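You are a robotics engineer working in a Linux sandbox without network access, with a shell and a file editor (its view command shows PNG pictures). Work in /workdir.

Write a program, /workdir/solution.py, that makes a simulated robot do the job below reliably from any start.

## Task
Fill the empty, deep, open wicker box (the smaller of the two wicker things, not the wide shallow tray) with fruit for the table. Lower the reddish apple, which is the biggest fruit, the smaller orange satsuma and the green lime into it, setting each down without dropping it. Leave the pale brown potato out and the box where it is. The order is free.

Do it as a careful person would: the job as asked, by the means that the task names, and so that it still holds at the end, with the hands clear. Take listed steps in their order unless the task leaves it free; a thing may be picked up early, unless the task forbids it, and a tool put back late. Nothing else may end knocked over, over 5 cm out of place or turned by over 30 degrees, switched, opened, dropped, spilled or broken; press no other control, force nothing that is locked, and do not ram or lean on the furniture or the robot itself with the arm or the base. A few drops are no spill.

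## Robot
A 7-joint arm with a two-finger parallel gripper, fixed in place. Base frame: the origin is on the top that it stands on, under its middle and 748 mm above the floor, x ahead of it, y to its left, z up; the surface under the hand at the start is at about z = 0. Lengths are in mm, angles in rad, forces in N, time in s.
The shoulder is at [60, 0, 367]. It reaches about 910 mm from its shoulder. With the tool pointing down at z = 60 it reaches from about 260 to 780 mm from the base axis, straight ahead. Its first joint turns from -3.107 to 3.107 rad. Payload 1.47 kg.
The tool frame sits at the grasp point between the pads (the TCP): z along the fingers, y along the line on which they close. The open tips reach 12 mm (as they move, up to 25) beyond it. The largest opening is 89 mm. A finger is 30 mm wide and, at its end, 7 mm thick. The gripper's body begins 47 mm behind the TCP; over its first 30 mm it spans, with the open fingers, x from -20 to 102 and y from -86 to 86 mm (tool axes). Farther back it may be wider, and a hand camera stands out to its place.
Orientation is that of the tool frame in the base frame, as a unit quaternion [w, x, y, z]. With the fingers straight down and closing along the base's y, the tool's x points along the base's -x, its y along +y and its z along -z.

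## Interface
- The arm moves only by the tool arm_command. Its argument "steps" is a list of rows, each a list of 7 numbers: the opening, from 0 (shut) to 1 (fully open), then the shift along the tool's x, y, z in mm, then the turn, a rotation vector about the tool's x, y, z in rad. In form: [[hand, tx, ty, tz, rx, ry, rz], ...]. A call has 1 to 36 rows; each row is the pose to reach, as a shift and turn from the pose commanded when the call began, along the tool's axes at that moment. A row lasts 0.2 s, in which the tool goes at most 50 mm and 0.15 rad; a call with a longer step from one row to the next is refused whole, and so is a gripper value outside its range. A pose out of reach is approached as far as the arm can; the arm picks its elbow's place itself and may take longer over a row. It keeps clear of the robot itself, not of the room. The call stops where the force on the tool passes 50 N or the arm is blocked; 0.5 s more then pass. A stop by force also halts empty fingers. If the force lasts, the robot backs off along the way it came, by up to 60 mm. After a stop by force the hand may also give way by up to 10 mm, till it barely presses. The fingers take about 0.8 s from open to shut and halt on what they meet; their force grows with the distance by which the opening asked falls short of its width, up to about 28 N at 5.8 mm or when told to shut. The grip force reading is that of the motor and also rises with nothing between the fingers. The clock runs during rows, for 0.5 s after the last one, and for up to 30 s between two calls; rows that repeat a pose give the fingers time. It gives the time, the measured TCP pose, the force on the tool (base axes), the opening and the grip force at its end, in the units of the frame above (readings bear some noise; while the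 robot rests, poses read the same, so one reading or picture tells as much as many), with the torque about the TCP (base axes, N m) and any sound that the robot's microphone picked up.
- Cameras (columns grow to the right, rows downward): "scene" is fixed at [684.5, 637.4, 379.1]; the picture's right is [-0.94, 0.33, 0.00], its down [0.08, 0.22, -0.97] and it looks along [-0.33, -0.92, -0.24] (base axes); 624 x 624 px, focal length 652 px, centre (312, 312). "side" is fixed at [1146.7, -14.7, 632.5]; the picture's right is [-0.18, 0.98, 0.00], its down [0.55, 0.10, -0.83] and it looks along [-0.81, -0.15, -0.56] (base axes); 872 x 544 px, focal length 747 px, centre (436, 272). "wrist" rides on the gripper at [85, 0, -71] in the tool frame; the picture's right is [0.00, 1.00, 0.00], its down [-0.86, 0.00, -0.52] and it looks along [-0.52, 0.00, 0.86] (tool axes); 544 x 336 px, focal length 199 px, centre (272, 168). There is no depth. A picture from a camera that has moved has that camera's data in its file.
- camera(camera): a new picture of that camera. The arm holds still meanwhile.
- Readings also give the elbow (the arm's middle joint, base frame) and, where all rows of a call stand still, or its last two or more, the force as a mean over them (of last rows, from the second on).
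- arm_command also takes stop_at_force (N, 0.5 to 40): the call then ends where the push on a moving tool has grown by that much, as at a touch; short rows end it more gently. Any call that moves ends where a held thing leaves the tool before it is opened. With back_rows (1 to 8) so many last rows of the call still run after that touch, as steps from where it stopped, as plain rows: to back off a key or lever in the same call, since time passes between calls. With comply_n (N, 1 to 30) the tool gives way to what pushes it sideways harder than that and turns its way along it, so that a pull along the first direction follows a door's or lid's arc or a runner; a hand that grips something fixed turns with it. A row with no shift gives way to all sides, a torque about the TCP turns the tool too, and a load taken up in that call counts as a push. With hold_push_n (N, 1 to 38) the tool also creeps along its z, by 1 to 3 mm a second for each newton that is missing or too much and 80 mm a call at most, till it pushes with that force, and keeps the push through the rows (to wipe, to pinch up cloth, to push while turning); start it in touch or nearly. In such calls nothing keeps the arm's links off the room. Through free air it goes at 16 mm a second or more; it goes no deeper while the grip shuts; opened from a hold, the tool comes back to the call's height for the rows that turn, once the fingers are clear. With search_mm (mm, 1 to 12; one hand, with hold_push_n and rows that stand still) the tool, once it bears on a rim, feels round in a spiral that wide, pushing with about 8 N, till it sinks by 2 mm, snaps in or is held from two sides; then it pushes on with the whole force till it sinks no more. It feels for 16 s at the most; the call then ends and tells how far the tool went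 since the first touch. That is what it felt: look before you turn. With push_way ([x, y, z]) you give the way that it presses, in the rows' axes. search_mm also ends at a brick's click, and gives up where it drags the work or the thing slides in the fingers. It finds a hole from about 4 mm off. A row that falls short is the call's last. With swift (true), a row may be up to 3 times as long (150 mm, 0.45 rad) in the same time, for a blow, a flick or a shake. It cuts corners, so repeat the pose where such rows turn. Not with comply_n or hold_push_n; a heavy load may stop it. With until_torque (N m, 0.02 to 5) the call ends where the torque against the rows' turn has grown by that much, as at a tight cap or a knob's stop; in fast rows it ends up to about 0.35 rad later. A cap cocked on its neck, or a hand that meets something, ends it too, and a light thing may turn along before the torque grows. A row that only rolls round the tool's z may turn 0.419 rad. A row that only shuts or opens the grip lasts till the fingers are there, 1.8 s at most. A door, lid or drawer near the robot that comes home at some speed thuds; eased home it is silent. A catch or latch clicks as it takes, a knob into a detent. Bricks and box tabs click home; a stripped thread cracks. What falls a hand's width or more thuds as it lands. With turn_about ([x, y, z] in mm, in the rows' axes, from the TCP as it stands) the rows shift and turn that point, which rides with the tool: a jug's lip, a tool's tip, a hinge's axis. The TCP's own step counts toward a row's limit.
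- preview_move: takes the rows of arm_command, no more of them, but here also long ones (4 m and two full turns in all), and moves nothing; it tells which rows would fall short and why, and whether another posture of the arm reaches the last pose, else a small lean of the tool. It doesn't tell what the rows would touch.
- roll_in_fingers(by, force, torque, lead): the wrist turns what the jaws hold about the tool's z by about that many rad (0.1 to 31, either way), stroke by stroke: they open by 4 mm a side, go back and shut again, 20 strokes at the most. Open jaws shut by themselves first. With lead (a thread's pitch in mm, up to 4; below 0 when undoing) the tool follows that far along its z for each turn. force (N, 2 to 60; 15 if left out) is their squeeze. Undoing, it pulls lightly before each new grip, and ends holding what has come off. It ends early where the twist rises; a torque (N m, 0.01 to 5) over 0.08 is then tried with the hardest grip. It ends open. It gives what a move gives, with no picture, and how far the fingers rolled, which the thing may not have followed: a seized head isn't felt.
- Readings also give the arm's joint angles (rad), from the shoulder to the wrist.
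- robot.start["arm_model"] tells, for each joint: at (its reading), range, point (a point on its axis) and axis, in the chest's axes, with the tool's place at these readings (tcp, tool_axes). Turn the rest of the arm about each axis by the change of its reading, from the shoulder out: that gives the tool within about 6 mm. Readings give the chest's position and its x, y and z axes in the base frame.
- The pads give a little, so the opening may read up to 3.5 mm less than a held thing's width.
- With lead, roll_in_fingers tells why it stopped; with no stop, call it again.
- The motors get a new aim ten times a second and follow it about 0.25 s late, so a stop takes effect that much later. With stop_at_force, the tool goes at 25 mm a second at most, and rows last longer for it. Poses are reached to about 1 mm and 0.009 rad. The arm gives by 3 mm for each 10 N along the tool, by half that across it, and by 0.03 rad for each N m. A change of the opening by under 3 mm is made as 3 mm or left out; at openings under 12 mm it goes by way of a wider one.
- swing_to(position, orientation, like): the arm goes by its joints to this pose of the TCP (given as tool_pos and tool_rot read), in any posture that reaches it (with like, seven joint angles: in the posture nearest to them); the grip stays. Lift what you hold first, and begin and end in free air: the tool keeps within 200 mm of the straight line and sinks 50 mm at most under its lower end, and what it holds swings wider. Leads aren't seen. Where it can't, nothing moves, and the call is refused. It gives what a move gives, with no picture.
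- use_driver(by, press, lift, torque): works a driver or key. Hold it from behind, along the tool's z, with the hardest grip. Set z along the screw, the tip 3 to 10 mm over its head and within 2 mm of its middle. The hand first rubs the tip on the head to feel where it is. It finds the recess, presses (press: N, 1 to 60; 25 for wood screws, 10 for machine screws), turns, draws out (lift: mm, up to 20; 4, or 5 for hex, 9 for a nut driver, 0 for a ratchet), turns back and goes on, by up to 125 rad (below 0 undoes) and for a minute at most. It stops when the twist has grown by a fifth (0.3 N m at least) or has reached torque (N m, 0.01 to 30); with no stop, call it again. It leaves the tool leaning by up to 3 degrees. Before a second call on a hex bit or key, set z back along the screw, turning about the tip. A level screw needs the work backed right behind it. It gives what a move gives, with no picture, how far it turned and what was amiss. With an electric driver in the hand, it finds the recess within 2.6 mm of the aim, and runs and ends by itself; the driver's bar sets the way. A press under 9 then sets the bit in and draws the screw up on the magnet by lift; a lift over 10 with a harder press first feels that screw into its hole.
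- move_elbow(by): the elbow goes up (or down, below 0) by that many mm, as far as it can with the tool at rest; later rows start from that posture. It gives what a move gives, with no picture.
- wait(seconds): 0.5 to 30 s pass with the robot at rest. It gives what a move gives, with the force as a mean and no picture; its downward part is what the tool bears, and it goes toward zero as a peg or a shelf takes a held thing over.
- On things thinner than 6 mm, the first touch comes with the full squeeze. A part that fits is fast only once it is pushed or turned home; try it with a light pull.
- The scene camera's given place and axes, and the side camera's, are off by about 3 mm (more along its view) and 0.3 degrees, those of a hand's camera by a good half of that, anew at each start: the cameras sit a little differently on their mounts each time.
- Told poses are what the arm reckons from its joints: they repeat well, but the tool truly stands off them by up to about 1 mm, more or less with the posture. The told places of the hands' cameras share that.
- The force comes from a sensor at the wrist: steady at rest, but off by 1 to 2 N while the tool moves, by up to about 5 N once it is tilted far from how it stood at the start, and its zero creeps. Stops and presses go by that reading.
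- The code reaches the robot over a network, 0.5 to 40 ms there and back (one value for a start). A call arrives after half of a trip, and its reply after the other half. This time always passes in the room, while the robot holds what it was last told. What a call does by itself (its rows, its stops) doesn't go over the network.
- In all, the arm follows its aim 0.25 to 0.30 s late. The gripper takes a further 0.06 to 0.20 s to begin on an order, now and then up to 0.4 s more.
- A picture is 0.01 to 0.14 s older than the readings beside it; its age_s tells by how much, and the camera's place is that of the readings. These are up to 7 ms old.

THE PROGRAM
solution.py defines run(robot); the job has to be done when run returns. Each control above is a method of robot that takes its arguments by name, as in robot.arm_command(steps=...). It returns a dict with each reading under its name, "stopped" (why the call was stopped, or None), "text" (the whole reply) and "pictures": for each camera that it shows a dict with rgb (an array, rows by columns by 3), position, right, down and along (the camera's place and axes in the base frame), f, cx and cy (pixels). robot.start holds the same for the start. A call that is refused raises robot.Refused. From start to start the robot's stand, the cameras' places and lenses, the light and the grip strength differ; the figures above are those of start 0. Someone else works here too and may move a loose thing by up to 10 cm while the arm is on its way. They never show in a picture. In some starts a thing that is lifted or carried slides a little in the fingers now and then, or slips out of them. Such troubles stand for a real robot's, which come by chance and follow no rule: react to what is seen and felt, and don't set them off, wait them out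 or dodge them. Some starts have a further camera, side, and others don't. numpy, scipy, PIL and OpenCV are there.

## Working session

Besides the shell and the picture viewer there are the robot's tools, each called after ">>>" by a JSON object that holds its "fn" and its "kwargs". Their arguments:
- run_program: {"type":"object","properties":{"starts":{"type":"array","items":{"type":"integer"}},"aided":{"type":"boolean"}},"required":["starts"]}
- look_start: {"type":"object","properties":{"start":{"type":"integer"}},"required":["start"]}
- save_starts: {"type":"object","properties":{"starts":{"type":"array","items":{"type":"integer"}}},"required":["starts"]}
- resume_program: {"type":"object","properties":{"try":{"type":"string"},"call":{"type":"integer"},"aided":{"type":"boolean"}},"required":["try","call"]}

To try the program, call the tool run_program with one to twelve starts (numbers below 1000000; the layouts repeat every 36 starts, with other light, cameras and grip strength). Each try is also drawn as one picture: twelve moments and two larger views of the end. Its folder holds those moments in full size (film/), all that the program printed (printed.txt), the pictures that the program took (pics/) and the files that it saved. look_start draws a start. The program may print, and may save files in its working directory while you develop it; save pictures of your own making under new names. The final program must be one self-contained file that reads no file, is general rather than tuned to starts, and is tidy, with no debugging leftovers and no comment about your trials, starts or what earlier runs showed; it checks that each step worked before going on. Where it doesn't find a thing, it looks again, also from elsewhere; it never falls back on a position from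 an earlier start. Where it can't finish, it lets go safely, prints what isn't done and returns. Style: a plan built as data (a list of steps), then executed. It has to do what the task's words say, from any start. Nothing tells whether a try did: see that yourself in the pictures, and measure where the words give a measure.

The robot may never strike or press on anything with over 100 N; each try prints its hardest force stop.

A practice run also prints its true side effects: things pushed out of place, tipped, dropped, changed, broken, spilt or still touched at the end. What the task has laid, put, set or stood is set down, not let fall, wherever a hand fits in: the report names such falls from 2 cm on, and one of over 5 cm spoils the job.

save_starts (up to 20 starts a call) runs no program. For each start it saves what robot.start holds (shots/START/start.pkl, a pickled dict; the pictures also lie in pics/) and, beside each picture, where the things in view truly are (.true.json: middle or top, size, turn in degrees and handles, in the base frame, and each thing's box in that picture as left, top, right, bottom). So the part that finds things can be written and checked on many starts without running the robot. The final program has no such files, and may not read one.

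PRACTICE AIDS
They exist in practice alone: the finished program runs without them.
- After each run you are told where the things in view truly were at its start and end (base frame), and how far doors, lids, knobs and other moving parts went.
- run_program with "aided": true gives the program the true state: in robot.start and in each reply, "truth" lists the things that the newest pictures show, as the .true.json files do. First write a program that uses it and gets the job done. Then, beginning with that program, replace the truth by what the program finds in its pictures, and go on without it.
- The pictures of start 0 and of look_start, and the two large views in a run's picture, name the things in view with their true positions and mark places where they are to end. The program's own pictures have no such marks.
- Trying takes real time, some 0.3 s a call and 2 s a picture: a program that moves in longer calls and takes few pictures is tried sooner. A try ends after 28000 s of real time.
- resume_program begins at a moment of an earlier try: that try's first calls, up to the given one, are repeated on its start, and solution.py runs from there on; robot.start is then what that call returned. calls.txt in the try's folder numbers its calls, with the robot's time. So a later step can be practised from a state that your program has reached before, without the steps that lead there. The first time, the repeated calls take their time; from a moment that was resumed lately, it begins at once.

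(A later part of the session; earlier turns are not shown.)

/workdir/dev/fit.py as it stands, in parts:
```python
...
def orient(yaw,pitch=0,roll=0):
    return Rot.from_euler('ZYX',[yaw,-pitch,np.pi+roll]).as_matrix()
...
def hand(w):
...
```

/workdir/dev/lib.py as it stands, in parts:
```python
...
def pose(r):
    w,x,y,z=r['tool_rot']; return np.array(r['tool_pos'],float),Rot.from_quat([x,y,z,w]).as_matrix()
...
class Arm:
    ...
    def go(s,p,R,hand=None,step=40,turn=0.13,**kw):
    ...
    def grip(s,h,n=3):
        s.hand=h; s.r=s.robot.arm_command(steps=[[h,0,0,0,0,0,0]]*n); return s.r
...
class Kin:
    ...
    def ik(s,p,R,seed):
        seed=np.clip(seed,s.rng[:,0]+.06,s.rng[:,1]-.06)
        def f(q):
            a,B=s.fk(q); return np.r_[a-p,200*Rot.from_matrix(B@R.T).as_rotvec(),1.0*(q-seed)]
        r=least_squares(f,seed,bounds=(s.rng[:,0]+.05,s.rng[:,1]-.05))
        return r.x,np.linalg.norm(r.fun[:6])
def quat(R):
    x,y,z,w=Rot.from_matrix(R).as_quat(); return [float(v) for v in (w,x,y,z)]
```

>>> {"fn": "run_program", "kwargs": {"starts": [1], "aided": true}}

```text
start 1: the program ran to its end; ended at 70 s after 50 calls; force stops 0; side effects: none; picture: runs/004_start1/film.png
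truly, at the start (base frame, mm): apple middle [495.0, 0.0, 31.0], turned -135.0 degrees; napkin basket middle [622.0, -297.0, 56.0], turned -133.0 degrees; satsuma middle [355.0, -71.0, 22.0], turned -135.0 degrees; lime middle [296.0, -226.0, 22.0], turned -135.0 degrees; woven tray middle [552.0, -332.0, 31.0], turned -135.0 degrees
truly, at the end (base frame, mm): apple middle [495.0, 0.0, 31.0], turned -135.0 degrees; napkin basket middle [621.0, -295.0, 56.0], turned -137.0 degrees; satsuma middle [355.0, -71.0, 22.0], turned -135.0 degrees; lime middle [296.0, -226.0, 22.0], turned -135.0 degrees; woven tray middle [552.0, -332.0, 31.0], turned -135.0 degrees; coaster middle [481.0, -424.0, 52.0], turned -128.0 degrees; coaster middle [480.0, -425.0, 44.0], turned -133.0 degrees; coaster middle [480.0, -425.0, 36.0], turned -134.0 degrees; coaster middle [483.0, -422.0, 28.0], turned -132.0 degrees; coaster middle [482.0, -423.0, 20.0], turned -133.0 degrees; coaster middle [482.0, -423.0, 12.0], turned -130.0 degrees; pepper pot middle [834.0, -438.0, 39.0], turned -135.0 degrees; salt pot middle [884.0, -389.0, 39.0], turned -135.0 degrees
 -0.255, 1.487, 0.307, 0.744, 0.873] []
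go [ 616. -290.  170.] err [-0.2 -0.2 -0.1] 0.004 None [0.1, 0.4, 0.3] 59.8 [-0.243, 0.724, -0.312, 1.503, 0.253, 0.953, 0.913] []
PROBE 59.8 48 45 0 (0, -15) tool in box after [-2.7 -9.2 48.6] box moved [ 2.6 -5.8] -135.0
go [ 615. -293.  170.] err [-0.6 -0.8 -0.5] 0.002 None [0.7, -0.1, -0.1] 79.9 [-0.356, 0.71, -0.171, 1.501, 0.136, 0.941, 0.216] []
go [ 615. -293.   54.] err [0.2 1.2 0.3] 0.002 None [0.8, 0.6, 0.3] 79.9 [-0.37, 0.925, -0.143, 1.487, 0.168, 0.744, 0.206] []
go [ 628. -280.   54.] err [0.3 0.3 0.4] 0.003 None [0.0, -0.6, 0.8] 79.9 [-0.349, 0.942, -0.141, 1.452, 0.168, 0.759, 0.232] []
go [ 621. -287.   54.] err [-0.3 -0.5 -0.5] 0.003 None [-0.1, 0.2, -0.1] 79.9 [-0.361, 0.935, -0.143, 1.468, 0.168, 0.752, 0.216] []
go [ 621. -287.  170.] err [-0.9 -0.1  0.2] 0.004 None [0.5, 0.2, 0.1] 79.9 [-0.34, 0.714, -0.173, 1.492, 0.138, 0.942, 0.234] []
PROBE 79.9 54 90 0 (-18, 0) tool in box after [-15.6   0.   54.4] box moved [-2.8  0. ] -135.0
go [ 617. -291.  170.] err [ 0.5 -0.1 -0.1] 0.004 None [0.1, 0.3, 0.4] 79.9 [-0.351, 0.717, -0.173, 1.485, 0.141, 0.953, 0.223] []
go [ 617. -291.   54.] err [ 0.8  0.  -0.4] 0.002 None [0.2, 0.5, 0.0] 79.9 [-0.367, 0.93, -0.145, 1.48, 0.171, 0.742, 0.206] []
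go [ 604. -304.   54.] err [-0.4  0.6  0.8] 0.002 None [1.0, 0.8, 0.6] 79.9 [-0.389, 0.908, -0.147, 1.518, 0.171, 0.726, 0.178] []
go [ 611. -297.   54.] err [-0.3 -0.1 -0.8] 0.002 None [0.2, 0.4, -0.2] 79.9 [-0.379, 0.922, -0.145, 1.499, 0.173, 0.733, 0.19] []
go [ 611. -297.  170.] err [ 0.1 -0.9  0.2] 0.002 None [0.1, 0.3, -0.3] 79.9 [-0.363, 0.707, -0.175, 1.506, 0.143, 0.942, 0.204] []
PROBE 79.9 54 90 0 (18, 0) tool in box after [16.4 -0.7 54.8] box moved [ 1.4 -0. ] -135.0
go [ 616. -292.  170.] err [-0.9  0.3 -0.5] 0.005 None [0.7, 0.3, 0.1] 59.8 [-0.241, 0.73, -0.321, 1.497, 0.265, 0.958, 0.934] []
go [ 616. -292.   48.] err [ 0.7 -0.4  0.8] 0.007 None [0.6, 0.1, 0.1] 59.8 [-0.272, 0.96, -0.271, 1.466, 0.316, 0.761, 0.908] []
go [ 627. -303.   48.] err [-0.2  0.2 -1. ] 0.004 None [-0.3, 0.7, -0.1] 59.8 [-0.297, 1.005, -0.264, 1.384, 0.318, 0.796, 0.902] []
go [ 621. -297.   48.] err [-0.3 -0.2  0.8] 0.007 None [0.0, 0.4, 0.0] 59.8 [-0.283, 0.974, -0.265, 1.442, 0.321, 0.763, 0.901] []
go [ 621. -297.  170.] err [ 0.6  0.  -0.1] 0.003 None [0.2, 0.2, 0.1] 59.8 [-0.248, 0.759, -0.323, 1.447, 0.264, 0.979, 0.935] []
PROBE 59.8 48 45 0 (0, 15) tool in box after [ 1.4  9.1 47. ] box moved [-1.4  5.7] -137.0
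```

```bash
cd /workdir; grep PROBE runs/004_start1/printed.txt; python3 - <<'E'
import sys; sys.path.insert(0,'dev')
from fit import *
for w,z,yaw in ((59.8,48.5,90),(40,48,90),(59.8,48,45),(79.9,54.5,90)):
    P=hand(w)@orient(np.radians(yaw)).T+[0,0,z]; P=P[P[:,2]<103]
    print(w,z,yaw,88-P[:,0].max(),88+P[:,0].min(),63-P[:,1].max(),63+P[:,1].min())
E
```

```text
PROBE 59.8 48 90 0 (20, 0) tool in box after [13.7 -0.8 47.4] box moved [6.4 0.5] -133.0
PROBE 59.8 48 90 0 (-20, 0) tool in box after [-12.9  -0.   47.9] box moved [-6.4 -0.5] -133.0
PROBE 40.1 48 90 0 (0, -47) tool in box after [  1.2 -45.4  48.1] box moved [-0.8 -2.1] -133.0
PROBE 59.8 48 45 0 (0, -15) tool in box after [-2.7 -9.2 48.6] box moved [ 2.6 -5.8] -135.0
PROBE 79.9 54 90 0 (-18, 0) tool in box after [-15.6   0.   54.4] box moved [-2.8  0. ] -135.0
PROBE 79.9 54 90 0 (18, 0) tool in box after [16.4 -0.7 54.8] box moved [ 1.4 -0. ] -135.0
PROBE 59.8 48 45 0 (0, 15) tool in box after [ 1.4  9.1 47. ] box moved [-1.4  5.7] -137.0
59.8 48.5 90 10.560253900696466 10.560253900696466 35.999999999999986 42.999999999999986
40 48 90 18.29831962187643 18.29831962187643 35.999999999999986 42.999999999999986
59.8 48 45 28.999189712698694 28.99918971269868 3.999189712698694 3.9991897126987084
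79.9 54.5 90 14.395218484014094 14.395218484014094 35.999999999999986 42.999999999999986
```

```bash
cd /workdir; cat dev/lib.py > solution.py; cat >> solution.py <<'E'
FR=dict(apple=(36.5,30.5),satsuma=(28.5,22.5),lime=(26.3,22))
SPOT=dict(lime=(7,-35,0,2),satsuma=(41,19,-44,23),apple=(-36,14,43,18))
def reach(w): return -90.9+np.sqrt(55**2-(w/2-9)**2)+61
def run(robot):
    a=Arm(robot); k=Kin(robot.start); out=[]; T={}
    def note(r):
        for t in r.get('truth',[]):
            if t['name']!='coaster':
                if t['name'] in T and np.linalg.norm(np.subtract(T[t['name']]['centre'],t['centre']))>4 and t['name']!=held[0]: print('MOVED',t['name'],T[t['name']]['centre'],t['centre'],a.r['time_s'],a.r['tool_pos'])
                T[t['name']]=t
    held=[None]
    def snap(name):
        r=robot.camera(camera='wrist'); note(r); out.append(dict(name=name,pic=r['pictures']['wrist'],pose=pose(a.r),opening=a.r['opening'],truth=dict(T),seen=[t['name'] for t in r['truth']]))
        if held[0]:
            p,R=pose(a.r); print('HELD',name,np.round(R.T@(T[held[0]]['centre']-p),1),a.r['opening'],a.r['grip_force'],a.r['ft_force'],T[held[0]]['tilt'])
    def swing(p,R):
        az=np.arctan2(p[1],p[0]); j7=(az-np.arctan2(R[1,0],R[0,0])+np.pi)%(2*np.pi)-np.pi
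        q,e=k.ik(np.array(p,float),R,np.array([az,.2,0,1.8,0,1.0,j7]))
        a.r=robot.swing_to(position=[float(v) for v in p],orientation=quat(R),like=[float(v) for v in q])
    def view(c,yaw,pitch=31):
        R=orient(yaw,np.radians(pitch)); return np.array(c,float)-R@[85,0,-71],R
    def box():
        t=T['napkin basket']; ang=np.radians(t['yaw']+180); eu=np.array([np.cos(ang),np.sin(ang),0]); ev=np.array([eu[1],-eu[0],0])
        return np.array(t['centre'][:2]+[0.]),-eu,ev,ang-np.pi/2
    note(robot.start)
    swing(*view([520,60,500],.1,25)); snap('survey0')
    a.go(*view([500,-200,500],-.35,25)); snap('survey1')
    for name in ('lime','satsuma','apple'):
        r,h=FR[name]; u,v,dy,pitch=SPOT[name]; pitch=np.radians(pitch)
        B,eu,ev,yaw=box()
        a.go(*view(B+[0,0,330],yaw)); snap('box_before_'+name)
        d=reach(2*r)-14
        c=np.array(T[name]['centre'],float); R=orient(np.arctan2(c[1],c[0]),pitch)
        a.go(c-R[:,2]*200,R,hand=1); snap('far_'+name)
        for _ in range(4):
            c=np.array(T[name]['centre'],float)
            a.go(c-R[:,2]*85,R); snap('near_'+name)
            if np.linalg.norm(c-T[name]['centre'])>3: continue
            a.go(c-R[:,2]*d,R,step=20); snap('around_'+name)
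            if np.linalg.norm(c-T[name]['centre'])<4: break
            a.go(c-R[:,2]*85,R)
        a.grip(0,4); held[0]=name; snap('shut_'+name)
        p=pose(a.r)[0]; a.go([p[0],p[1],190],R,step=25); snap('lifted_'+name)
        if a.r['opening']<30: print('LOST',a.r['text']); held[0]=None; continue
        B,eu,ev,yaw=box(); R=orient(yaw+np.radians(dy),pitch)
        c=B+u*eu+v*ev+[0,0,16+h]
        a.go(c+[0,0,140]-R[:,2]*d,R,step=25); snap('over_'+name)
        if a.r['opening']<30: print('LOST',a.r['text']); held[0]=None; continue
        B,eu,ev,yaw=box(); c=B+u*eu+v*ev+[0,0,16+h]
        p,R1=pose(a.r); off=T[name]['centre']-p
        a.go(c+[0,0,100]-off,R,step=15); snap('rim_'+name)
        a.go(c+[0,0,-8]-off,R,step=4,stop_at_force=3) ; snap('down_'+name); print('DOWN',T[name]['centre'],np.round(c))
        w=a.r['opening']; a.grip((w+8)/88.8,4); snap('open_'+name); held[0]=None
        p=pose(a.r)[0]; a.go(p+[0,0,130],R,step=15); snap('after_'+name); print('PUT',name,T[name]['centre'],np.round(c))
        a.hand=1
    B,eu,ev,yaw=box(); a.go(*view(B+[0,0,330],yaw)); snap('box_end')
    pickle.dump(out,open('out.pkl','wb'))
E
```

```text
(no output)
```

>>> {"fn": "run_program", "kwargs": {"starts": [0,1,2,4,10,11], "aided": true}}

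```text
start 0: the program ran to its end; ended at 89 s after 72 calls; force stops 0; side effects: none; picture: runs/005_start0/film.png
truly, at the start (base frame, mm): apple middle [566.0, 71.0, 31.0], turned -135.0 degrees; napkin basket middle [693.0, -226.0, 56.0], turned -133.0 degrees; satsuma middle [426.0, 0.0, 22.0], turned -135.0 degrees; lime middle [367.0, -156.0, 22.0], turned -135.0 degrees
truly, at the end (base frame, mm): apple middle [727.0, -209.0, 47.0], turned -142.0 degrees; napkin basket middle [693.0, -226.0, 56.0], turned -133.0 degrees; satsuma middle [678.0, -269.0, 38.0], turned 139.0 degrees; lime middle [662.0, -207.0, 38.0], turned -155.0 degrees; woven tray middle [622.0, -262.0, 31.0], turned -135.0 degrees; coaster middle [552.0, -354.0, 52.0], turned -128.0 degrees; coaster middle [551.0, -355.0, 44.0], turned -133.0 degrees; coaster middle [551.0, -354.0, 36.0], turned -134.0 degrees; coaster middle [554.0, -351.0, 28.0], turned -132.0 degrees; coaster middle [553.0, -352.0, 20.0], turned -133.0 degrees; coaster middle [553.0, -352.0, 12.0], turned -130.0 degrees; pepper pot middle [905.0, -368.0, 39.0], turned -135.0 degrees; salt pot middle [955.0, -318.0, 39.0], turned -135.0 degrees
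rce on the tool changed by as much as was asked; the commanded pose now lies on the row's line, as far along as the tool got [-0.1, 0.0, 0.2] 52.0 [2.372, -1.185, -2.431, 1.312, -1.307, 1.033, 1.894] []
HELD down_satsuma [-0.1 -0.9  8.2] 52.0 27.0 [-0.1, 0.0, 0.2] 6
DOWN [678.0, -269.0, 38.0] [ 679. -269.   38.]
HELD open_satsuma [-0.1 -0.9  8.2] 60.5 0.0 [-0.1, 0.1, 0.0] 6
go [ 677. -266.  176.] err [-0.1  0.3  0.4] 0.005 None [-0.1, 0.3, -0.2] 60.5 [2.288, -0.969, -2.288, 1.381, -1.189, 1.19, 1.792] []
PUT satsuma [678.0, -269.0, 38.0] [ 679. -269.   38.]
go [ 666. -201.  225.] err [-1.1 -0.3 -0.2] 0.007 None [0.0, 0.2, 0.2] 88.3 [2.005, -0.719, -2.126, 1.866, -1.395, 0.766, 1.391] []
go [505.  63. 221.] err [1.7 0.1 1.1] 0.001 None [-0.4, -0.1, 0.3] 88.3 [1.628, -0.625, -1.503, 2.464, -1.107, 0.675, 0.796] []
go [540.  68. 112.] err [ 0.2  0.9 -0.7] 0.001 None [0.0, 0.2, 0.0] 88.3 [2.14, -0.754, -2.087, 2.302, -1.492, 0.539, 1.059] []
go [565.  71.  35.] err [-0.5 -0.5  0.8] 0.001 None [-0.2, 0.3, 0.1] 88.3 [2.318, -0.976, -2.276, 2.126, -1.721, 0.545, 1.18] []
HELD shut_apple [ 0.2 -1.3  5. ] 71.3 27.9 [-0.8, -0.2, 2.6] 0
go [564.  70. 190.] err [ 0.1 -1.4 -0.8] 0.005 None [0.0, 0.0, -1.9] 71.3 [1.998, -0.677, -1.852, 2.264, -1.18, 0.648, 0.822] []
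HELD lifted_apple [ 0.2 -0.7  4.5] 71.3 27.2 [0.0, 0.0, -1.9] 0
go [ 727. -209.  190.] err [ 1.4  1.1 -0.2] 0.007 None [0.0, -0.1, -1.6] 71.3 [2.103, -1.098, -2.058, 1.417, -1.045, 0.911, 0.176] []
HELD over_apple [ 0.4 -0.1  5.2] 71.3 27.9 [0.0, -0.1, -1.6] 0
go [ 726. -209.  151.] err [-0.3 -0.5  0.2] 0.009 None [-0.6, -0.2, -1.0] 71.3 [2.114, -1.14, -2.108, 1.436, -1.103, 0.843, 0.216] []
HELD rim_apple [ 0.  -0.8  4.7] 71.3 27.4 [-0.6, -0.2, -1.0] 0
go [ 726. -209.   43.] err [-0.6 -0.2  8.1] 0.003 stopped in row 28: the force on the tool changed by as much as was asked; the commanded pose now lies on the row's line, as far along as the tool got [-0.2, 0.7, 0.3] 71.3 [2.175, -1.312, -2.217, 1.365, -1.213, 0.716, 0.243] []
HELD down_apple [ 0.3 -0.5  4.7] 71.3 27.4 [-0.2, 0.7, 0.3] 0
DOWN [727.0, -209.0, 47.0] [ 728. -209.   46.]
HELD open_apple [ 0.1 -0.3  4.6] 79.1 0.0 [0.1, -0.1, 0.0] 0
go [ 726. -209.  181.] err [-0.2  0.8  0.1] 0.003 None [-0.3, -0.2, -0.1] 79.1 [2.093, -1.115, -2.049, 1.431, -1.079, 0.906, 0.197] []
PUT apple [727.0, -209.0, 47.0] [ 728. -209.   46.]
go [ 666. -201.  225.] err [-0.2 -0.9 -0.6] 0.013 None [-0.1, 0.0, -0.1] 88.8 [2.053, -0.674, -2.201, 1.868, -1.346, 0.707, 1.375] []

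start 1: the program ran to its end; ended at 85 s after 72 calls; force stops 0; side effects: none; picture: runs/005_start1/film.png
truly, at the start (base frame, mm): apple middle [495.0, 0.0, 31.0], turned -135.0 degrees; napkin basket middle [622.0, -297.0, 56.0], turned -133.0 degrees; satsuma middle [355.0, -71.0, 22.0], turned -135.0 degrees; lime middle [296.0, -226.0, 22.0], turned -135.0 degrees; woven tray middle [552.0, -332.0, 31.0], turned -135.0 degrees
truly, at the end (base frame, mm): apple middle [656.0, -280.0, 47.0], turned -135.0 degrees; napkin basket middle [622.0, -297.0, 56.0], turned -133.0 degrees; satsuma middle [607.0, -340.0, 38.0], turned 149.0 degrees; lime middle [592.0, -277.0, 38.0], turned -141.0 degrees; woven tray middle [552.0, -332.0, 31.0], turned -135.0 degrees; coaster middle [481.0, -424.0, 52.0], turned -128.0 degrees; coaster middle [480.0, -425.0, 44.0], turned -133.0 degrees; coaster middle [480.0, -425.0, 36.0], turned -134.0 degrees; coaster middle [483.0, -422.0, 28.0], turned -132.0 degrees; coaster middle [482.0, -423.0, 20.0], turned -133.0 degrees; coaster middle [482.0, -423.0, 12.0], turned -130.0 degrees; pepper pot middle [834.0, -438.0, 39.0], turned -135.0 degrees; salt pot middle [884.0, -389.0, 39.0], turned -135.0 degrees
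 -0.1  6.6] 0.003 stopped in row 28: the force on the tool changed by as much as was asked; the commanded pose now lies on the row's line, as far along as the tool got [0.6, 1.1, 0.9] 51.3 [-0.089, 0.984, -0.454, 1.639, 0.002, 0.412, 1.194] []
HELD down_satsuma [1.5 0.  7.6] 51.3 20.4 [0.6, 1.1, 0.9] 6
DOWN [608.0, -341.0, 38.0] [ 608. -340.   38.]
HELD open_satsuma [0.8 0.  7.3] 59.8 0.0 [0.2, 0.8, 0.7] 6
go [ 607. -336.  174.] err [0.4 0.3 0.2] 0.008 None [0.3, 1.0, 0.1] 59.8 [-0.023, 0.714, -0.531, 1.689, -0.042, 0.632, 1.14] []
PUT satsuma [607.0, -340.0, 38.0] [ 608. -340.   38.]
go [ 595. -272.  225.] err [ 0.1 -0.6  0.5] 0.007 None [-0.2, 1.2, 0.7] 88.7 [-0.093, 0.349, -0.386, 2.159, -0.255, 0.141, 0.565] []
go [433.   0. 221.] err [0.9 1.  0.2] 0.007 None [0.4, 0.6, 0.4] 88.7 [0.157, -0.316, -0.182, 2.813, -0.138, 0.333, 0.101] []
go [469.   0. 112.] err [ 0.4 -0.2  0.3] 0.002 None [0.7, 0.7, 0.5] 88.7 [0.019, 0.215, 0.028, 2.712, 0.209, -0.101, -0.164] []
go [494.   0.  35.] err [ 1.  -0.2  0.2] 0.002 None [0.3, 0.7, 0.4] 88.7 [-0.047, 0.565, 0.082, 2.552, 0.175, -0.293, -0.157] []
HELD shut_apple [-0.8 -0.2  4.1] 72.1 20.5 [0.3, 0.6, 0.7] 0
go [494.  -0. 190.] err [-1.2  0.  -0.1] 0.004 None [0.5, 0.8, -1.3] 72.1 [0.195, -0.016, -0.199, 2.644, -0.007, 0.195, 0.005] []
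HELD lifted_apple [-1.8 -0.2  4.6] 72.1 20.7 [0.5, 0.8, -1.3] 0
go [ 656. -280.  190.] err [1.3 0.5 0.2] 0.01 None [0.2, 0.6, -1.2] 72.1 [-0.297, 0.621, -0.194, 1.682, 0.431, 0.595, -0.77] []
HELD over_apple [-1.2 -0.7  4. ] 72.1 20.5 [0.2, 0.6, -1.2] 1
go [ 657. -281.  151.] err [0.2 0.1 0.8] 0.005 None [0.3, 1.0, -1.6] 72.1 [-0.33, 0.695, -0.155, 1.676, 0.469, 0.536, -0.81] []
HELD rim_apple [-0.4 -0.8  4.6] 72.1 20.9 [0.3, 1.0, -1.6] 0
go [ 657. -281.   43.] err [-1.1  0.2  8.6] 0.003 stopped in row 28: the force on the tool changed by as much as was asked; the commanded pose now lies on the row's line, as far along as the tool got [0.5, 0.3, 0.1] 72.1 [-0.389, 0.906, -0.065, 1.627, 0.524, 0.365, -0.888] []
HELD down_apple [-1.  -0.7  4.2] 72.1 20.6 [0.5, 0.3, 0.1] 0
DOWN [656.0, -280.0, 47.0] [ 657. -280.   46.]
HELD open_apple [-0.9 -0.7  4.2] 79.9 0.0 [0.5, 0.6, -0.1] 0
go [ 656. -281.  181.] err [0.4 0.5 0.2] 0.004 None [-0.2, 0.4, 0.4] 79.9 [-0.325, 0.635, -0.164, 1.681, 0.419, 0.583, -0.766] []
PUT apple [656.0, -280.0, 47.0] [ 657. -280.   46.]
go [ 595. -272.  225.] err [ 0.1 -0.4 -0.2] 0.009 None [0.3, 1.4, 0.7] 88.7 [0.251, 0.431, -0.682, 2.149, 0.332, 0.157, 0.127] []

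start 2: the program ran to its end; ended at 87 s after 72 calls; force stops 0; side effects: none; picture: runs/005_start2/film.png
truly, at the start (base frame, mm): apple middle [530.0, 35.0, 31.0], turned -135.0 degrees; napkin basket middle [658.0, -262.0, 56.0], turned -133.0 degrees; satsuma middle [391.0, -36.0, 22.0], turned -135.0 degrees; lime middle [332.0, -191.0, 22.0], turned -135.0 degrees
truly, at the end (base frame, mm): apple middle [693.0, -244.0, 47.0], turned -139.0 degrees; napkin basket middle [658.0, -262.0, 56.0], turned -133.0 degrees; satsuma middle [645.0, -302.0, 38.0], turned 143.0 degrees; lime middle [627.0, -242.0, 38.0], turned -148.0 degrees; woven tray middle [587.0, -297.0, 31.0], turned -135.0 degrees; coaster middle [516.0, -389.0, 52.0], turned -128.0 degrees; coaster middle [515.0, -390.0, 44.0], turned -133.0 degrees; coaster middle [516.0, -390.0, 36.0], turned -134.0 degrees; coaster middle [518.0, -387.0, 28.0], turned -132.0 degrees; coaster middle [517.0, -388.0, 20.0], turned -133.0 degrees; coaster middle [517.0, -388.0, 12.0], turned -130.0 degrees; pepper pot middle [870.0, -403.0, 39.0], turned -135.0 degrees; salt pot middle [919.0, -353.0, 39.0], turned -135.0 degrees
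003 stopped in row 28: the force on the tool changed by as much as was asked; the commanded pose now lies on the row's line, as far along as the tool got [0.7, 0.4, 0.2] 51.5 [0.127, 1.114, -0.648, 1.52, 0.365, 0.536, 1.044] []
HELD down_satsuma [-0.4 -0.4  8.7] 51.5 26.3 [0.7, 0.4, 0.2] 6
DOWN [645.0, -302.0, 38.0] [ 644. -304.   38.]
HELD open_satsuma [-0.  -1.2  8.7] 60.1 0.1 [0.4, 0.1, -0.1] 6
go [ 644. -299.  176.] err [ 0.6 -0.4  0.4] 0.003 None [0.7, 0.1, -0.3] 60.1 [0.211, 0.866, -0.766, 1.58, 0.279, 0.724, 1.019] []
PUT satsuma [645.0, -302.0, 38.0] [ 644. -304.   38.]
go [ 631. -237.  225.] err [-0.8 -0.3 -0.1] 0.005 None [0.2, -0.3, 0.1] 88.8 [0.253, 0.464, -0.632, 2.075, 0.094, 0.199, 0.403] []
go [468.  31. 221.] err [ 0.2 -0.   0.4] 0.003 None [0.2, 0.1, 0.6] 88.8 [0.571, -0.211, -0.538, 2.693, -0.293, 0.328, 0.222] []
go [504.  33. 112.] err [ 0.3 -0.2 -0.2] 0.004 None [0.1, -0.4, 0.0] 88.8 [0.33, 0.302, -0.119, 2.541, 0.75, -0.014, -0.595] []
go [529.  35.  35.] err [ 0.4 -0.5  0.6] 0.004 None [0.3, -1.3, 0.5] 88.8 [-0.002, 0.625, 0.216, 2.372, 0.764, -0.223, -0.688] []
HELD shut_apple [0.1 0.3 4.5] 71.9 26.6 [-0.2, -0.1, 0.2] 0
go [528.  35. 190.] err [ 0.  -0.1 -0.2] 0.002 None [-0.2, -0.2, -1.5] 71.9 [0.784, 0.115, -0.675, 2.508, 0.236, 0.234, -0.166] []
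HELD lifted_apple [0.2 0.2 4.1] 71.9 27.4 [-0.2, -0.2, -1.5] 0
go [ 692. -245.  190.] err [-0.1 -0.4 -0.3] 0.003 None [0.3, -0.2, -1.2] 71.9 [-0.014, 0.733, -0.478, 1.571, 0.675, 0.696, -0.817] []
HELD over_apple [0.9 0.4 5.2] 71.9 27.1 [0.3, -0.2, -1.2] 0
go [ 690. -245.  151.] err [-0.6 -0.5  0.6] 0.005 None [0.0, -0.1, -1.4] 71.9 [-0.04, 0.787, -0.433, 1.583, 0.714, 0.623, -0.855] []
HELD rim_apple [ 0.7 -0.3  5.3] 71.9 27.2 [0.0, -0.1, -1.4] 0
go [ 690. -245.   43.] err [0.3 0.6 8.2] 0.008 stopped in row 28: the force on the tool changed by as much as was asked; the commanded pose now lies on the row's line, as far along as the tool got [-0.1, 0.0, -1.3] 71.9 [-0.122, 0.99, -0.312, 1.506, 0.785, 0.487, -0.927] []
HELD down_apple [ 1.  -0.2  4.9] 71.9 27.0 [-0.1, 0.0, -1.3] 0
DOWN [693.0, -244.0, 47.0] [ 693. -245.   46.]
HELD open_apple [ 1.  -0.2  4.9] 80.9 0.0 [0.1, -0.3, 0.2] 0
go [ 691. -244.  181.] err [-1.3 -0.5 -0.1] 0.008 None [0.3, 0.2, 0.1] 80.9 [-0.058, 0.728, -0.421, 1.583, 0.649, 0.67, -0.817] []
PUT apple [693.0, -244.0, 47.0] [ 693. -245.   46.]
go [ 631. -237.  225.] err [0.1 0.3 0.2] 0.008 None [0.3, 0.0, 0.1] 88.8 [0.517, 0.6, -0.881, 2.04, 0.663, 0.257, -0.014] []

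start 4: the program ran to its end; ended at 87 s after 72 calls; force stops 0; side effects: none; picture: runs/005_start4/film.png
truly, at the start (base frame, mm): apple middle [495.0, 0.0, 31.0], turned -135.0 degrees; napkin basket middle [622.0, -297.0, 56.0], turned -133.0 degrees; satsuma middle [355.0, -71.0, 22.0], turned -135.0 degrees; lime middle [296.0, -226.0, 22.0], turned -135.0 degrees; coaster middle [481.0, -424.0, 52.0], turned -128.0 degrees; coaster middle [480.0, -425.0, 44.0], turned -133.0 degrees; coaster middle [480.0, -425.0, 36.0], turned -134.0 degrees; coaster middle [483.0, -422.0, 28.0], turned -132.0 degrees; coaster middle [482.0, -423.0, 20.0], turned -133.0 degrees; coaster middle [482.0, -423.0, 12.0], turned -130.0 degrees; woven tray middle [552.0, -332.0, 31.0], turned -135.0 degrees; potato middle [134.0, -247.0, 24.0], turned -135.0 degrees
truly, at the end (base frame, mm): apple middle [657.0, -280.0, 47.0], turned -135.0 degrees; napkin basket middle [622.0, -297.0, 56.0], turned -133.0 degrees; satsuma middle [608.0, -341.0, 38.0], turned 150.0 degrees; lime middle [592.0, -278.0, 38.0], turned -141.0 degrees; woven tray middle [552.0, -332.0, 31.0], turned -135.0 degrees; coaster middle [481.0, -424.0, 52.0], turned -128.0 degrees; coaster middle [480.0, -425.0, 44.0], turned -133.0 degrees; coaster middle [480.0, -425.0, 36.0], turned -134.0 degrees; coaster middle [483.0, -422.0, 28.0], turned -132.0 degrees; coaster middle [482.0, -423.0, 20.0], turned -133.0 degrees; coaster middle [482.0, -423.0, 12.0], turned -130.0 degrees; pepper pot middle [834.0, -438.0, 39.0], turned -135.0 degrees; salt pot middle [884.0, -389.0, 39.0], turned -135.0 degrees
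stopped in row 28: the force on the tool changed by as much as was asked; the commanded pose now lies on the row's line, as far along as the tool got [0.2, 0.0, 0.3] 51.3 [-0.101, 0.977, -0.443, 1.635, -0.024, 0.417, 1.213] []
HELD down_satsuma [0.2 0.7 8.8] 51.3 26.6 [0.2, 0.0, 0.3] 6
DOWN [608.0, -341.0, 38.0] [ 608. -340.   38.]
HELD open_satsuma [0.3 0.6 8.8] 60.0 0.0 [-0.1, 0.2, 0.2] 6
go [ 608. -337.  176.] err [0.2 0.2 0.5] 0.006 None [0.1, 0.1, -0.2] 60.0 [-0.038, 0.707, -0.513, 1.684, -0.065, 0.634, 1.155] []
PUT satsuma [608.0, -341.0, 38.0] [ 608. -340.   38.]
go [ 595. -272.  225.] err [-0.2 -0.5 -0.3] 0.004 None [0.1, 0.2, 0.1] 88.7 [-0.11, 0.349, -0.368, 2.152, -0.267, 0.155, 0.581] []
go [433.   0. 221.] err [0.6 1.3 1. ] 0.002 None [-0.2, 0.1, 0.0] 88.7 [0.134, -0.321, -0.154, 2.819, -0.131, 0.326, 0.096] []
go [469.   0. 112.] err [ 0.9 -0.4 -0.6] 0.002 None [0.2, 0.2, 0.3] 88.7 [0.002, 0.22, 0.044, 2.712, 0.208, -0.106, -0.168] []
go [494.   0.  35.] err [-0.7 -0.2 -0.2] 0.001 None [-0.1, 0.2, 0.1] 88.7 [-0.054, 0.565, 0.089, 2.557, 0.175, -0.298, -0.162] []
HELD shut_apple [ 1.1 -0.3  4.5] 71.9 27.4 [0.0, 0.1, 0.3] 0
go [493.  -0. 190.] err [ 0.9 -0.2 -0.5] 0.002 None [0.0, 0.3, -1.7] 71.9 [0.323, -0.014, -0.326, 2.639, -0.014, 0.201, 0.009] []
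HELD lifted_apple [ 1.  -0.5  5.1] 71.9 27.3 [0.0, 0.3, -1.7] 0
go [ 656. -280.  190.] err [-0.   0.4 -0.7] 0.002 None [0.0, 0.3, -1.9] 71.9 [-0.237, 0.634, -0.271, 1.674, 0.513, 0.623, -0.822] []
HELD over_apple [ 1.  -0.8  4.8] 71.9 27.1 [0.0, 0.3, -1.9] 0
go [ 654. -281.  151.] err [-0.2 -0.6  0.5] 0.001 None [0.1, 0.1, -1.4] 71.9 [-0.265, 0.698, -0.234, 1.681, 0.55, 0.55, -0.864] []
HELD rim_apple [ 1.3 -0.6  5. ] 71.9 27.0 [0.1, 0.1, -1.4] 0
go [ 654. -281.   43.] err [ 0.3 -0.5  8.4] 0.001 stopped in row 28: the force on the tool changed by as much as was asked; the commanded pose now lies on the row's line, as far along as the tool got [0.2, -0.2, 0.1] 71.9 [-0.316, 0.913, -0.15, 1.616, 0.654, 0.396, -0.972] []
HELD down_apple [ 1.8 -0.5  5. ] 71.9 27.4 [0.2, -0.2, 0.1] 0
DOWN [658.0, -281.0, 47.0] [ 657. -280.   46.]
HELD open_apple [ 1.3 -1.   4.5] 79.5 0.2 [0.0, 0.3, -0.1] 0
go [ 654. -281.  181.] err [-0.4  0.9 -0.1] 0.001 None [-0.4, 0.6, -0.5] 79.5 [-0.239, 0.644, -0.267, 1.682, 0.525, 0.602, -0.834] []
PUT apple [657.0, -280.0, 47.0] [ 657. -280.   46.]
go [ 595. -272.  225.] err [ 0.5 -0.4  0.3] 0.007 None [-0.1, 0.3, -0.1] 88.7 [0.325, 0.461, -0.749, 2.142, 0.456, 0.168, 0.035] []

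start 10: the program ran to its end; ended at 85 s after 72 calls; force stops 0; side effects: none; picture: runs/005_start10/film.png
truly, at the start (base frame, mm): apple middle [495.0, 0.0, 31.0], turned -135.0 degrees; napkin basket middle [622.0, -297.0, 56.0], turned -133.0 degrees; satsuma middle [355.0, -71.0, 22.0], turned -135.0 degrees; lime middle [296.0, -227.0, 22.0], turned -135.0 degrees
truly, at the end (base frame, mm): apple middle [657.0, -281.0, 47.0], turned -134.0 degrees; napkin basket middle [622.0, -297.0, 56.0], turned -133.0 degrees; satsuma middle [609.0, -340.0, 38.0], turned 150.0 degrees; lime middle [592.0, -279.0, 38.0], turned -141.0 degrees; woven tray middle [552.0, -332.0, 31.0], turned -135.0 degrees; coaster middle [481.0, -424.0, 52.0], turned -128.0 degrees; coaster middle [480.0, -425.0, 44.0], turned -133.0 degrees; coaster middle [480.0, -425.0, 36.0], turned -134.0 degrees; coaster middle [483.0, -422.0, 28.0], turned -132.0 degrees; coaster middle [482.0, -423.0, 20.0], turned -133.0 degrees; coaster middle [482.0, -423.0, 12.0], turned -130.0 degrees; pepper pot middle [834.0, -438.0, 39.0], turned -135.0 degrees; salt pot middle [884.0, -389.0, 39.0], turned -135.0 degrees
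ped in row 28: the force on the tool changed by as much as was asked; the commanded pose now lies on the row's line, as far along as the tool got [0.2, 0.2, 0.2] 50.9 [-0.112, 0.976, -0.426, 1.632, -0.049, 0.421, 1.23] []
HELD down_satsuma [1.8 0.9 8.6] 50.9 26.2 [0.2, 0.2, 0.2] 6
DOWN [609.0, -340.0, 38.0] [ 608. -340.   38.]
HELD open_satsuma [1.8 0.9 8.6] 59.5 0.0 [0.0, 0.3, -0.5] 6
go [ 610. -335.  175.] err [-0.6  0.2 -0.2] 0.002 None [-0.2, 0.0, -0.3] 59.5 [-0.054, 0.7, -0.489, 1.689, -0.082, 0.627, 1.169] []
PUT satsuma [609.0, -340.0, 38.0] [ 608. -340.   38.]
go [ 595. -272.  225.] err [ 0.3 -0.3  0.5] 0.005 None [0.2, 0.3, 0.1] 88.3 [-0.129, 0.346, -0.351, 2.154, -0.297, 0.15, 0.597] []
go [433.   0. 221.] err [0.1 0.6 1.4] 0.004 None [-0.1, 0.3, 0.4] 88.3 [0.105, -0.321, -0.122, 2.817, -0.106, 0.333, 0.08] []
go [469.   0. 112.] err [ 0.6  0.  -0.2] 0.006 None [0.2, 0.3, 0.3] 88.3 [-0.028, 0.218, 0.079, 2.71, 0.244, -0.103, -0.204] []
go [494.   0.  35.] err [ 0.5 -0.2 -0.4] 0.006 None [-0.4, 0.4, 0.1] 88.3 [-0.052, 0.569, 0.099, 2.55, 0.223, -0.297, -0.197] []
HELD shut_apple [-0.2 -0.3  3.7] 72.0 27.8 [-0.5, 0.2, 0.5] 0
go [494.  -0. 190.] err [-1.1  0.   0.2] 0.005 None [-0.5, 0.4, -1.3] 72.0 [0.284, -0.017, -0.288, 2.642, -0.017, 0.199, 0.007] []
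HELD lifted_apple [-0.3  0.7  4.3] 72.0 27.1 [-0.5, 0.4, -1.3] 0
go [ 656. -280.  190.] err [ 0.4  0.2 -1.4] 0.002 None [-0.1, 0.2, -1.6] 72.0 [-0.222, 0.639, -0.291, 1.672, 0.534, 0.625, -0.833] []
HELD over_apple [-0.2 -0.   3.7] 72.0 27.7 [-0.1, 0.2, -1.6] 0
go [ 656. -280.  150.] err [-0.4  0.4  0.6] 0.005 None [-0.3, 0.1, -1.3] 72.0 [-0.246, 0.703, -0.253, 1.677, 0.571, 0.553, -0.869] []
HELD rim_apple [-0.6  0.2  3.7] 72.0 27.1 [-0.3, 0.1, -1.3] 0
go [ 656. -280.   42.] err [ 0.7 -1.5  8.3] 0.006 stopped in row 28: the force on the tool changed by as much as was asked; the commanded pose now lies on the row's line, as far along as the tool got [0.4, -0.2, 0.0] 72.0 [-0.326, 0.918, -0.138, 1.607, 0.639, 0.396, -0.967] []
HELD down_apple [-0.6  0.3  3.4] 72.0 27.9 [0.4, -0.2, 0.0] 0
DOWN [657.0, -282.0, 47.0] [ 657. -280.   46.]
HELD open_apple [-0.1 -0.   3.6] 80.8 0.0 [-0.1, 0.2, 0.2] 0
go [ 656. -281.  180.] err [-0.6  0.2  0.2] 0.006 None [-0.2, 0.3, 0.1] 80.8 [-0.25, 0.646, -0.255, 1.679, 0.517, 0.597, -0.827] []
PUT apple [657.0, -281.0, 47.0] [ 657. -280.   46.]
go [ 595. -272.  225.] err [-0.2 -1.1 -0.3] 0.01 None [-0.6, 0.4, 0.2] 88.8 [0.293, 0.45, -0.721, 2.14, 0.452, 0.171, 0.016] []

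start 11: the program ran to its end; ended at 88 s after 72 calls; force stops 0; side effects: none; picture: runs/005_start11/film.png
truly, at the start (base frame, mm): apple middle [530.0, 35.0, 31.0], turned -135.0 degrees; napkin basket middle [658.0, -262.0, 56.0], turned -133.0 degrees; satsuma middle [391.0, -36.0, 22.0], turned -135.0 degrees; lime middle [332.0, -191.0, 22.0], turned -135.0 degrees; potato middle [170.0, -212.0, 24.0], turned -135.0 degrees; coaster middle [516.0, -389.0, 52.0], turned -128.0 degrees; coaster middle [515.0, -390.0, 44.0], turned -133.0 degrees; coaster middle [516.0, -390.0, 36.0], turned -134.0 degrees; coaster middle [518.0, -387.0, 28.0], turned -132.0 degrees; coaster middle [517.0, -388.0, 20.0], turned -133.0 degrees; coaster middle [517.0, -388.0, 12.0], turned -130.0 degrees; woven tray middle [587.0, -297.0, 31.0], turned -135.0 degrees
truly, at the end (base frame, mm): apple middle [694.0, -245.0, 47.0], turned -139.0 degrees; napkin basket middle [658.0, -262.0, 56.0], turned -133.0 degrees; satsuma middle [643.0, -306.0, 38.0], turned 143.0 degrees; lime middle [626.0, -243.0, 38.0], turned -148.0 degrees; woven tray middle [587.0, -297.0, 31.0], turned -135.0 degrees; coaster middle [516.0, -389.0, 52.0], turned -128.0 degrees; coaster middle [515.0, -390.0, 44.0], turned -133.0 degrees; coaster middle [516.0, -390.0, 36.0], turned -134.0 degrees; coaster middle [518.0, -387.0, 28.0], turned -132.0 degrees; coaster middle [517.0, -388.0, 20.0], turned -133.0 degrees; coaster middle [517.0, -388.0, 12.0], turned -130.0 degrees; pepper pot middle [870.0, -403.0, 39.0], turned -135.0 degrees; salt pot middle [919.0, -353.0, 39.0], turned -135.0 degrees
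row 28: the force on the tool changed by as much as was asked; the commanded pose now lies on the row's line, as far along as the tool got [0.4, -0.4, 0.3] 51.2 [0.127, 1.121, -0.654, 1.515, 0.37, 0.538, 1.044] []
HELD down_satsuma [-0.4 -0.3  8.5] 51.2 25.8 [0.4, -0.4, 0.3] 6
DOWN [644.0, -306.0, 38.0] [ 644. -305.   38.]
HELD open_satsuma [-0.4  0.5  8.5] 59.6 0.1 [0.1, -0.3, 0.2] 6
go [ 643. -303.  176.] err [-0.1  1.1 -0.3] 0.005 None [0.1, -0.1, 0.0] 59.6 [0.213, 0.873, -0.773, 1.578, 0.284, 0.724, 1.019] []
PUT satsuma [643.0, -306.0, 38.0] [ 644. -305.   38.]
go [ 631. -237.  225.] err [-0.3 -0.2  0.6] 0.006 None [-0.2, 0.1, 0.0] 88.8 [0.253, 0.463, -0.634, 2.075, 0.099, 0.195, 0.393] []
go [468.  31. 221.] err [-0.2  0.6  0.9] 0.005 None [-0.1, 0.2, -0.2] 88.8 [0.574, -0.215, -0.541, 2.693, -0.291, 0.333, 0.227] []
go [504.  33. 112.] err [ 0.6 -1.7 -0.3] 0.002 None [-0.3, -0.3, 0.1] 88.8 [0.309, 0.302, -0.105, 2.543, 0.724, -0.017, -0.579] []
go [529.  35.  35.] err [0.6 1.5 1.1] 0.005 None [0.2, 0.0, 0.2] 88.8 [0.005, 0.621, 0.208, 2.377, 0.73, -0.218, -0.654] []
HELD shut_apple [-0.7 -0.   5.1] 72.0 28.0 [-0.5, 0.2, 1.8] 0
go [529.  36. 190.] err [ 0.1  0.3 -1.4] 0.005 None [-0.3, 0.2, -1.9] 72.0 [0.754, 0.12, -0.646, 2.501, 0.222, 0.239, -0.154] []
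HELD lifted_apple [-0.   0.3  5.9] 72.0 27.8 [-0.3, 0.2, -1.9] 0
go [ 692. -245.  190.] err [-0.  -0.1  0.6] 0.004 None [0.2, -0.1, -1.6] 72.0 [-0.033, 0.728, -0.456, 1.566, 0.651, 0.698, -0.806] []
HELD over_apple [-0.4 -0.3  5.8] 72.0 28.3 [0.2, -0.1, -1.6] 0
go [ 691. -246.  152.] err [-1.  -0.5 -0.3] 0.007 None [-0.1, 0.1, -1.6] 72.0 [-0.04, 0.791, -0.436, 1.581, 0.726, 0.623, -0.862] []
HELD rim_apple [ 0.  -0.   5.1] 72.0 27.4 [-0.1, 0.1, -1.6] 0
go [ 691. -246.   44.] err [1.  0.2 8. ] 0.01 stopped in row 27: the force on the tool changed by as much as was asked; the commanded pose now lies on the row's line, as far along as the tool got [-0.2, -0.1, -0.4] 72.0 [-0.122, 0.99, -0.311, 1.508, 0.806, 0.473, -0.944] []
HELD down_apple [-0.1 -0.3  5.3] 72.0 27.6 [-0.2, -0.1, -0.4] 0
DOWN [694.0, -245.0, 47.0] [ 693. -245.   46.]
HELD open_apple [-0.1 -0.3  5.3] 80.8 0.1 [-0.2, 0.1, 0.0] 0
go [ 692. -245.  182.] err [ 0.5  0.3 -0.5] 0.006 None [0.0, -0.1, -0.1] 80.4 [-0.045, 0.742, -0.436, 1.56, 0.644, 0.682, -0.803] []
PUT apple [694.0, -245.0, 47.0] [ 693. -245.   46.]
go [ 631. -237.  225.] err [-0.3 -0.5 -0.1] 0.006 None [-0.5, 0.0, -0.5] 88.4 [0.511, 0.6, -0.883, 2.033, 0.653, 0.274, -0.01] []
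```

```bash
cd /workdir; grep -E "MOVED|LOST" runs/005*/printed.txt; grep -h HELD runs/005*/printed.txt | awk '{print $2,$3,$4,$5,$6,$7,$8}' | grep -E "shut|rim" | head -40; head -22 runs/005_start0/printed.txt | cut -c1-170; python3 - <<'E'
import pickle,cv2,numpy as np
for s in (10,):
    o=pickle.load(open(f'runs/005_start{s}/out.pkl','rb'))
    ims=[]
    for e in o:
        if e['name'].split('_')[0] in('open','down'): continue
        im=cv2.resize(e['pic']['rgb'][:,:,::-1],(400,247),interpolation=cv2.INTER_AREA); cv2.putText(im,e['name'],(5,15),0,.5,(255,0,255),2); ims.append(im)
    while len(ims)%5: ims.append(ims[0]*0)
    cv2.imwrite('dev/a.png',np.vstack([np.hstack(ims[i:i+5]) for i in range(0,len(ims),5)]))
E
```

```text
shut_lime [1. 0.1 8.1] 49.9 26.6 [-0.2,
rim_lime [0.1 0.2 7.9] 49.9 26.9 [-0.4,
shut_satsuma [ 1.5 -1.5 8.6] 52.0 26.7
rim_satsuma [-0.1 -1. 8.8] 52.0 26.7 [-0.2,
shut_apple [ 0.2 -1.3 5. ] 71.3
rim_apple [ 0. -0.8 4.7] 71.3 27.4
shut_lime [-0.3 -0. 8.7] 49.3 19.5 [0.5,
rim_lime [ 0.1 -0.3 8.2] 49.3 19.8
shut_satsuma [1.6 0.2 7.9] 51.3 20.2 [0.5,
rim_satsuma [1.6 0.2 7.5] 51.3 19.8 [0.1,
shut_apple [-0.8 -0.2 4.1] 72.1 20.5 [0.3,
rim_apple [-0.4 -0.8 4.6] 72.1 20.9 [0.3,
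shut_lime [ 0.1 -0.2 8.5] 48.8 27.7
rim_lime [-0.3 0.8 8.9] 48.8 27.3 [0.3,
shut_satsuma [ 1.1 -0.6 8.9] 50.9 26.7
rim_satsuma [1.7 0.7 9.3] 50.9 26.4 [-0.1,
shut_apple [-0.2 -0.3 3.7] 72.0 27.8 [-0.5,
rim_apple [-0.6 0.2 3.7] 72.0 27.1 [-0.3,
shut_lime [0.1 0.6 9.7] 48.8 27.9 [-0.2,
rim_lime [-0.4 0.6 10. ] 48.8 27.6
shut_satsuma [0.2 0.4 8.3] 51.2 26.0 [-0.3,
rim_satsuma [-0. -0.3 8.7] 51.2 25.7 [0.1,
shut_apple [-0.7 -0. 5.1] 72.0 28.0 [-0.5,
rim_apple [ 0. -0. 5.1] 72.0 27.4
shut_lime [-0.5 0.3 9.1] 49.2 25.9 [0.2,
rim_lime [-0.7 0.3 9.4] 49.2 26.0 [0.3,
shut_satsuma [-0.1 0.3 8.4] 51.5 27.0 [0.0,
rim_satsuma [-0.5 -0.5 8.7] 51.5 26.4 [0.3,
shut_apple [0.1 0.3 4.5] 71.9 26.6 [-0.2,
rim_apple [ 0.7 -0.3 5.3] 71.9 27.2
shut_lime [-0. -0.2 8.7] 49.3 27.2 [0.2,
rim_lime [ 0.3 -0.7 9.2] 49.3 27.1
shut_satsuma [ 0.7 -0.8 8.4] 51.3 26.8
rim_satsuma [0.2 0.7 9. ] 51.3 25.9
shut_apple [ 1.1 -0.3 4.5] 71.9 27.4
rim_apple [ 1.3 -0.6 5. ] 71.9
go [ 456. -184.  400.] err [-0.4 -0.4 -0.6] 0.007 None [-0.4, 0.0, 0.1] 88.8 [-0.171, -0.471, -0.253, 2.424, -0.113, 0.744, -0.009] []
go [ 666. -201.  225.] err [0.6 0.  1. ] 0.003 None [-0.2, -0.1, 0.3] 88.8 [-0.094, 0.447, -0.225, 1.948, -0.497, 0.304, 0.92] []
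go [ 361. -153.  222.] err [ 0.1 -0.1 -1.4] 0.003 None [-0.3, 0.2, -0.1] 88.8 [-0.339, -0.305, -0.14, 2.695, -0.058, 0.716, -0.024] []
go [ 364. -155.  107.] err [0.8 0.  0.9] 0.003 None [-0.1, 0.3, 0.2] 88.8 [-0.311, 0.093, -0.148, 2.738, 0.063, 0.278, -0.113] []
go [ 367. -156.   30.] err [-0.1  0.5 -1. ] 0.007 None [-0.2, 0.1, -0.1] 88.8 [-0.436, 0.426, 0.01, 2.677, 0.211, -0.002, -0.241] []
HELD shut_lime [1.  0.1 8.1] 49.9 26.6 [-0.2, 0.0, 0.2] 0
go [ 367. -155.  190.] err [-0.5  0.1  0. ] 0.005 None [-0.5, -0.1, -0.8] 49.9 [-0.298, -0.199, -0.182, 2.705, -0.056, 0.602, -0.024] []
HELD lifted_lime [0.7 0.4 8. ] 49.9 27.2 [-0.5, -0.1, -0.8] 0
go [ 662. -207.  186.] err [ 0.5 -0.1  0.3] 0.004 None [-0.2, 0.2, -0.9] 49.9 [-0.222, 0.693, -0.138, 1.484, 0.089, 0.939, 0.372] []
HELD over_lime [-0.4 -0.2  7.6] 49.9 26.6 [-0.2, 0.2, -0.9] 0
go [ 663. -207.  146.] err [-0.7  0.8 -0.7] 0.004 None [-0.4, 0.0, -0.6] 49.9 [-0.225, 0.752, -0.131, 1.51, 0.098, 0.852, 0.367] []
HELD rim_lime [0.1 0.2 7.9] 49.9 26.9 [-0.4, 0.0, -0.6] 0
go [ 663. -207.   38.] err [-0.6 -0.2  8.4] 0.005 stopped in row 27: the force on the tool changed by as much as was asked; the commanded pose now lies on the row's line,
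HELD down_lime [ 0.8 -0.5  8. ] 49.9 26.2 [0.0, 0.2, 0.4] 0
DOWN [663.0, -208.0, 38.0] [ 663. -207.   38.]
HELD open_lime [-0.6 -0.5  8. ] 58.9 0.1 [-0.2, 0.3, 0.1] 0
go [ 662. -208.  176.] err [ 0.5  0.4 -0.5] 0.005 None [-0.5, 0.5, -0.8] 58.9 [-0.222, 0.712, -0.14, 1.482, 0.094, 0.929, 0.368] []
PUT lime [662.0, -207.0, 38.0] [ 663. -207.   38.]
go [ 666. -201.  225.] err [-0.9 -0.4 -0.2] 0.005 None [-0.3, 0.3, -0.3] 88.8 [0.124, 0.476, -0.449, 1.97, -0.246, 0.267, 0.745] []
go [348.   0. 206.] err [ 1.5  1.1 -0.7] 0.007 None [-0.2, 0.2, 0.2] 88.8 [0.267, -0.73, -0.55, 3.133, -0.846, 0.361, 0.524] []
go [393.   0. 100.] err [-0.7 -0.1  0.5] 0.002 None [0.0, 0.1, 0.0] 88.8 [1.466, -0.67, -1.845, 2.786, -2.079, 0.492, 1.482] []
go [423.   0.  29.] err [-0.9  0.  -0.5] 0.008 None [-0.3, 0.2, 0.1] 88.8 [1.756, -0.972, -2.154, 2.602, -2.299, 0.665, 1.539] []
```

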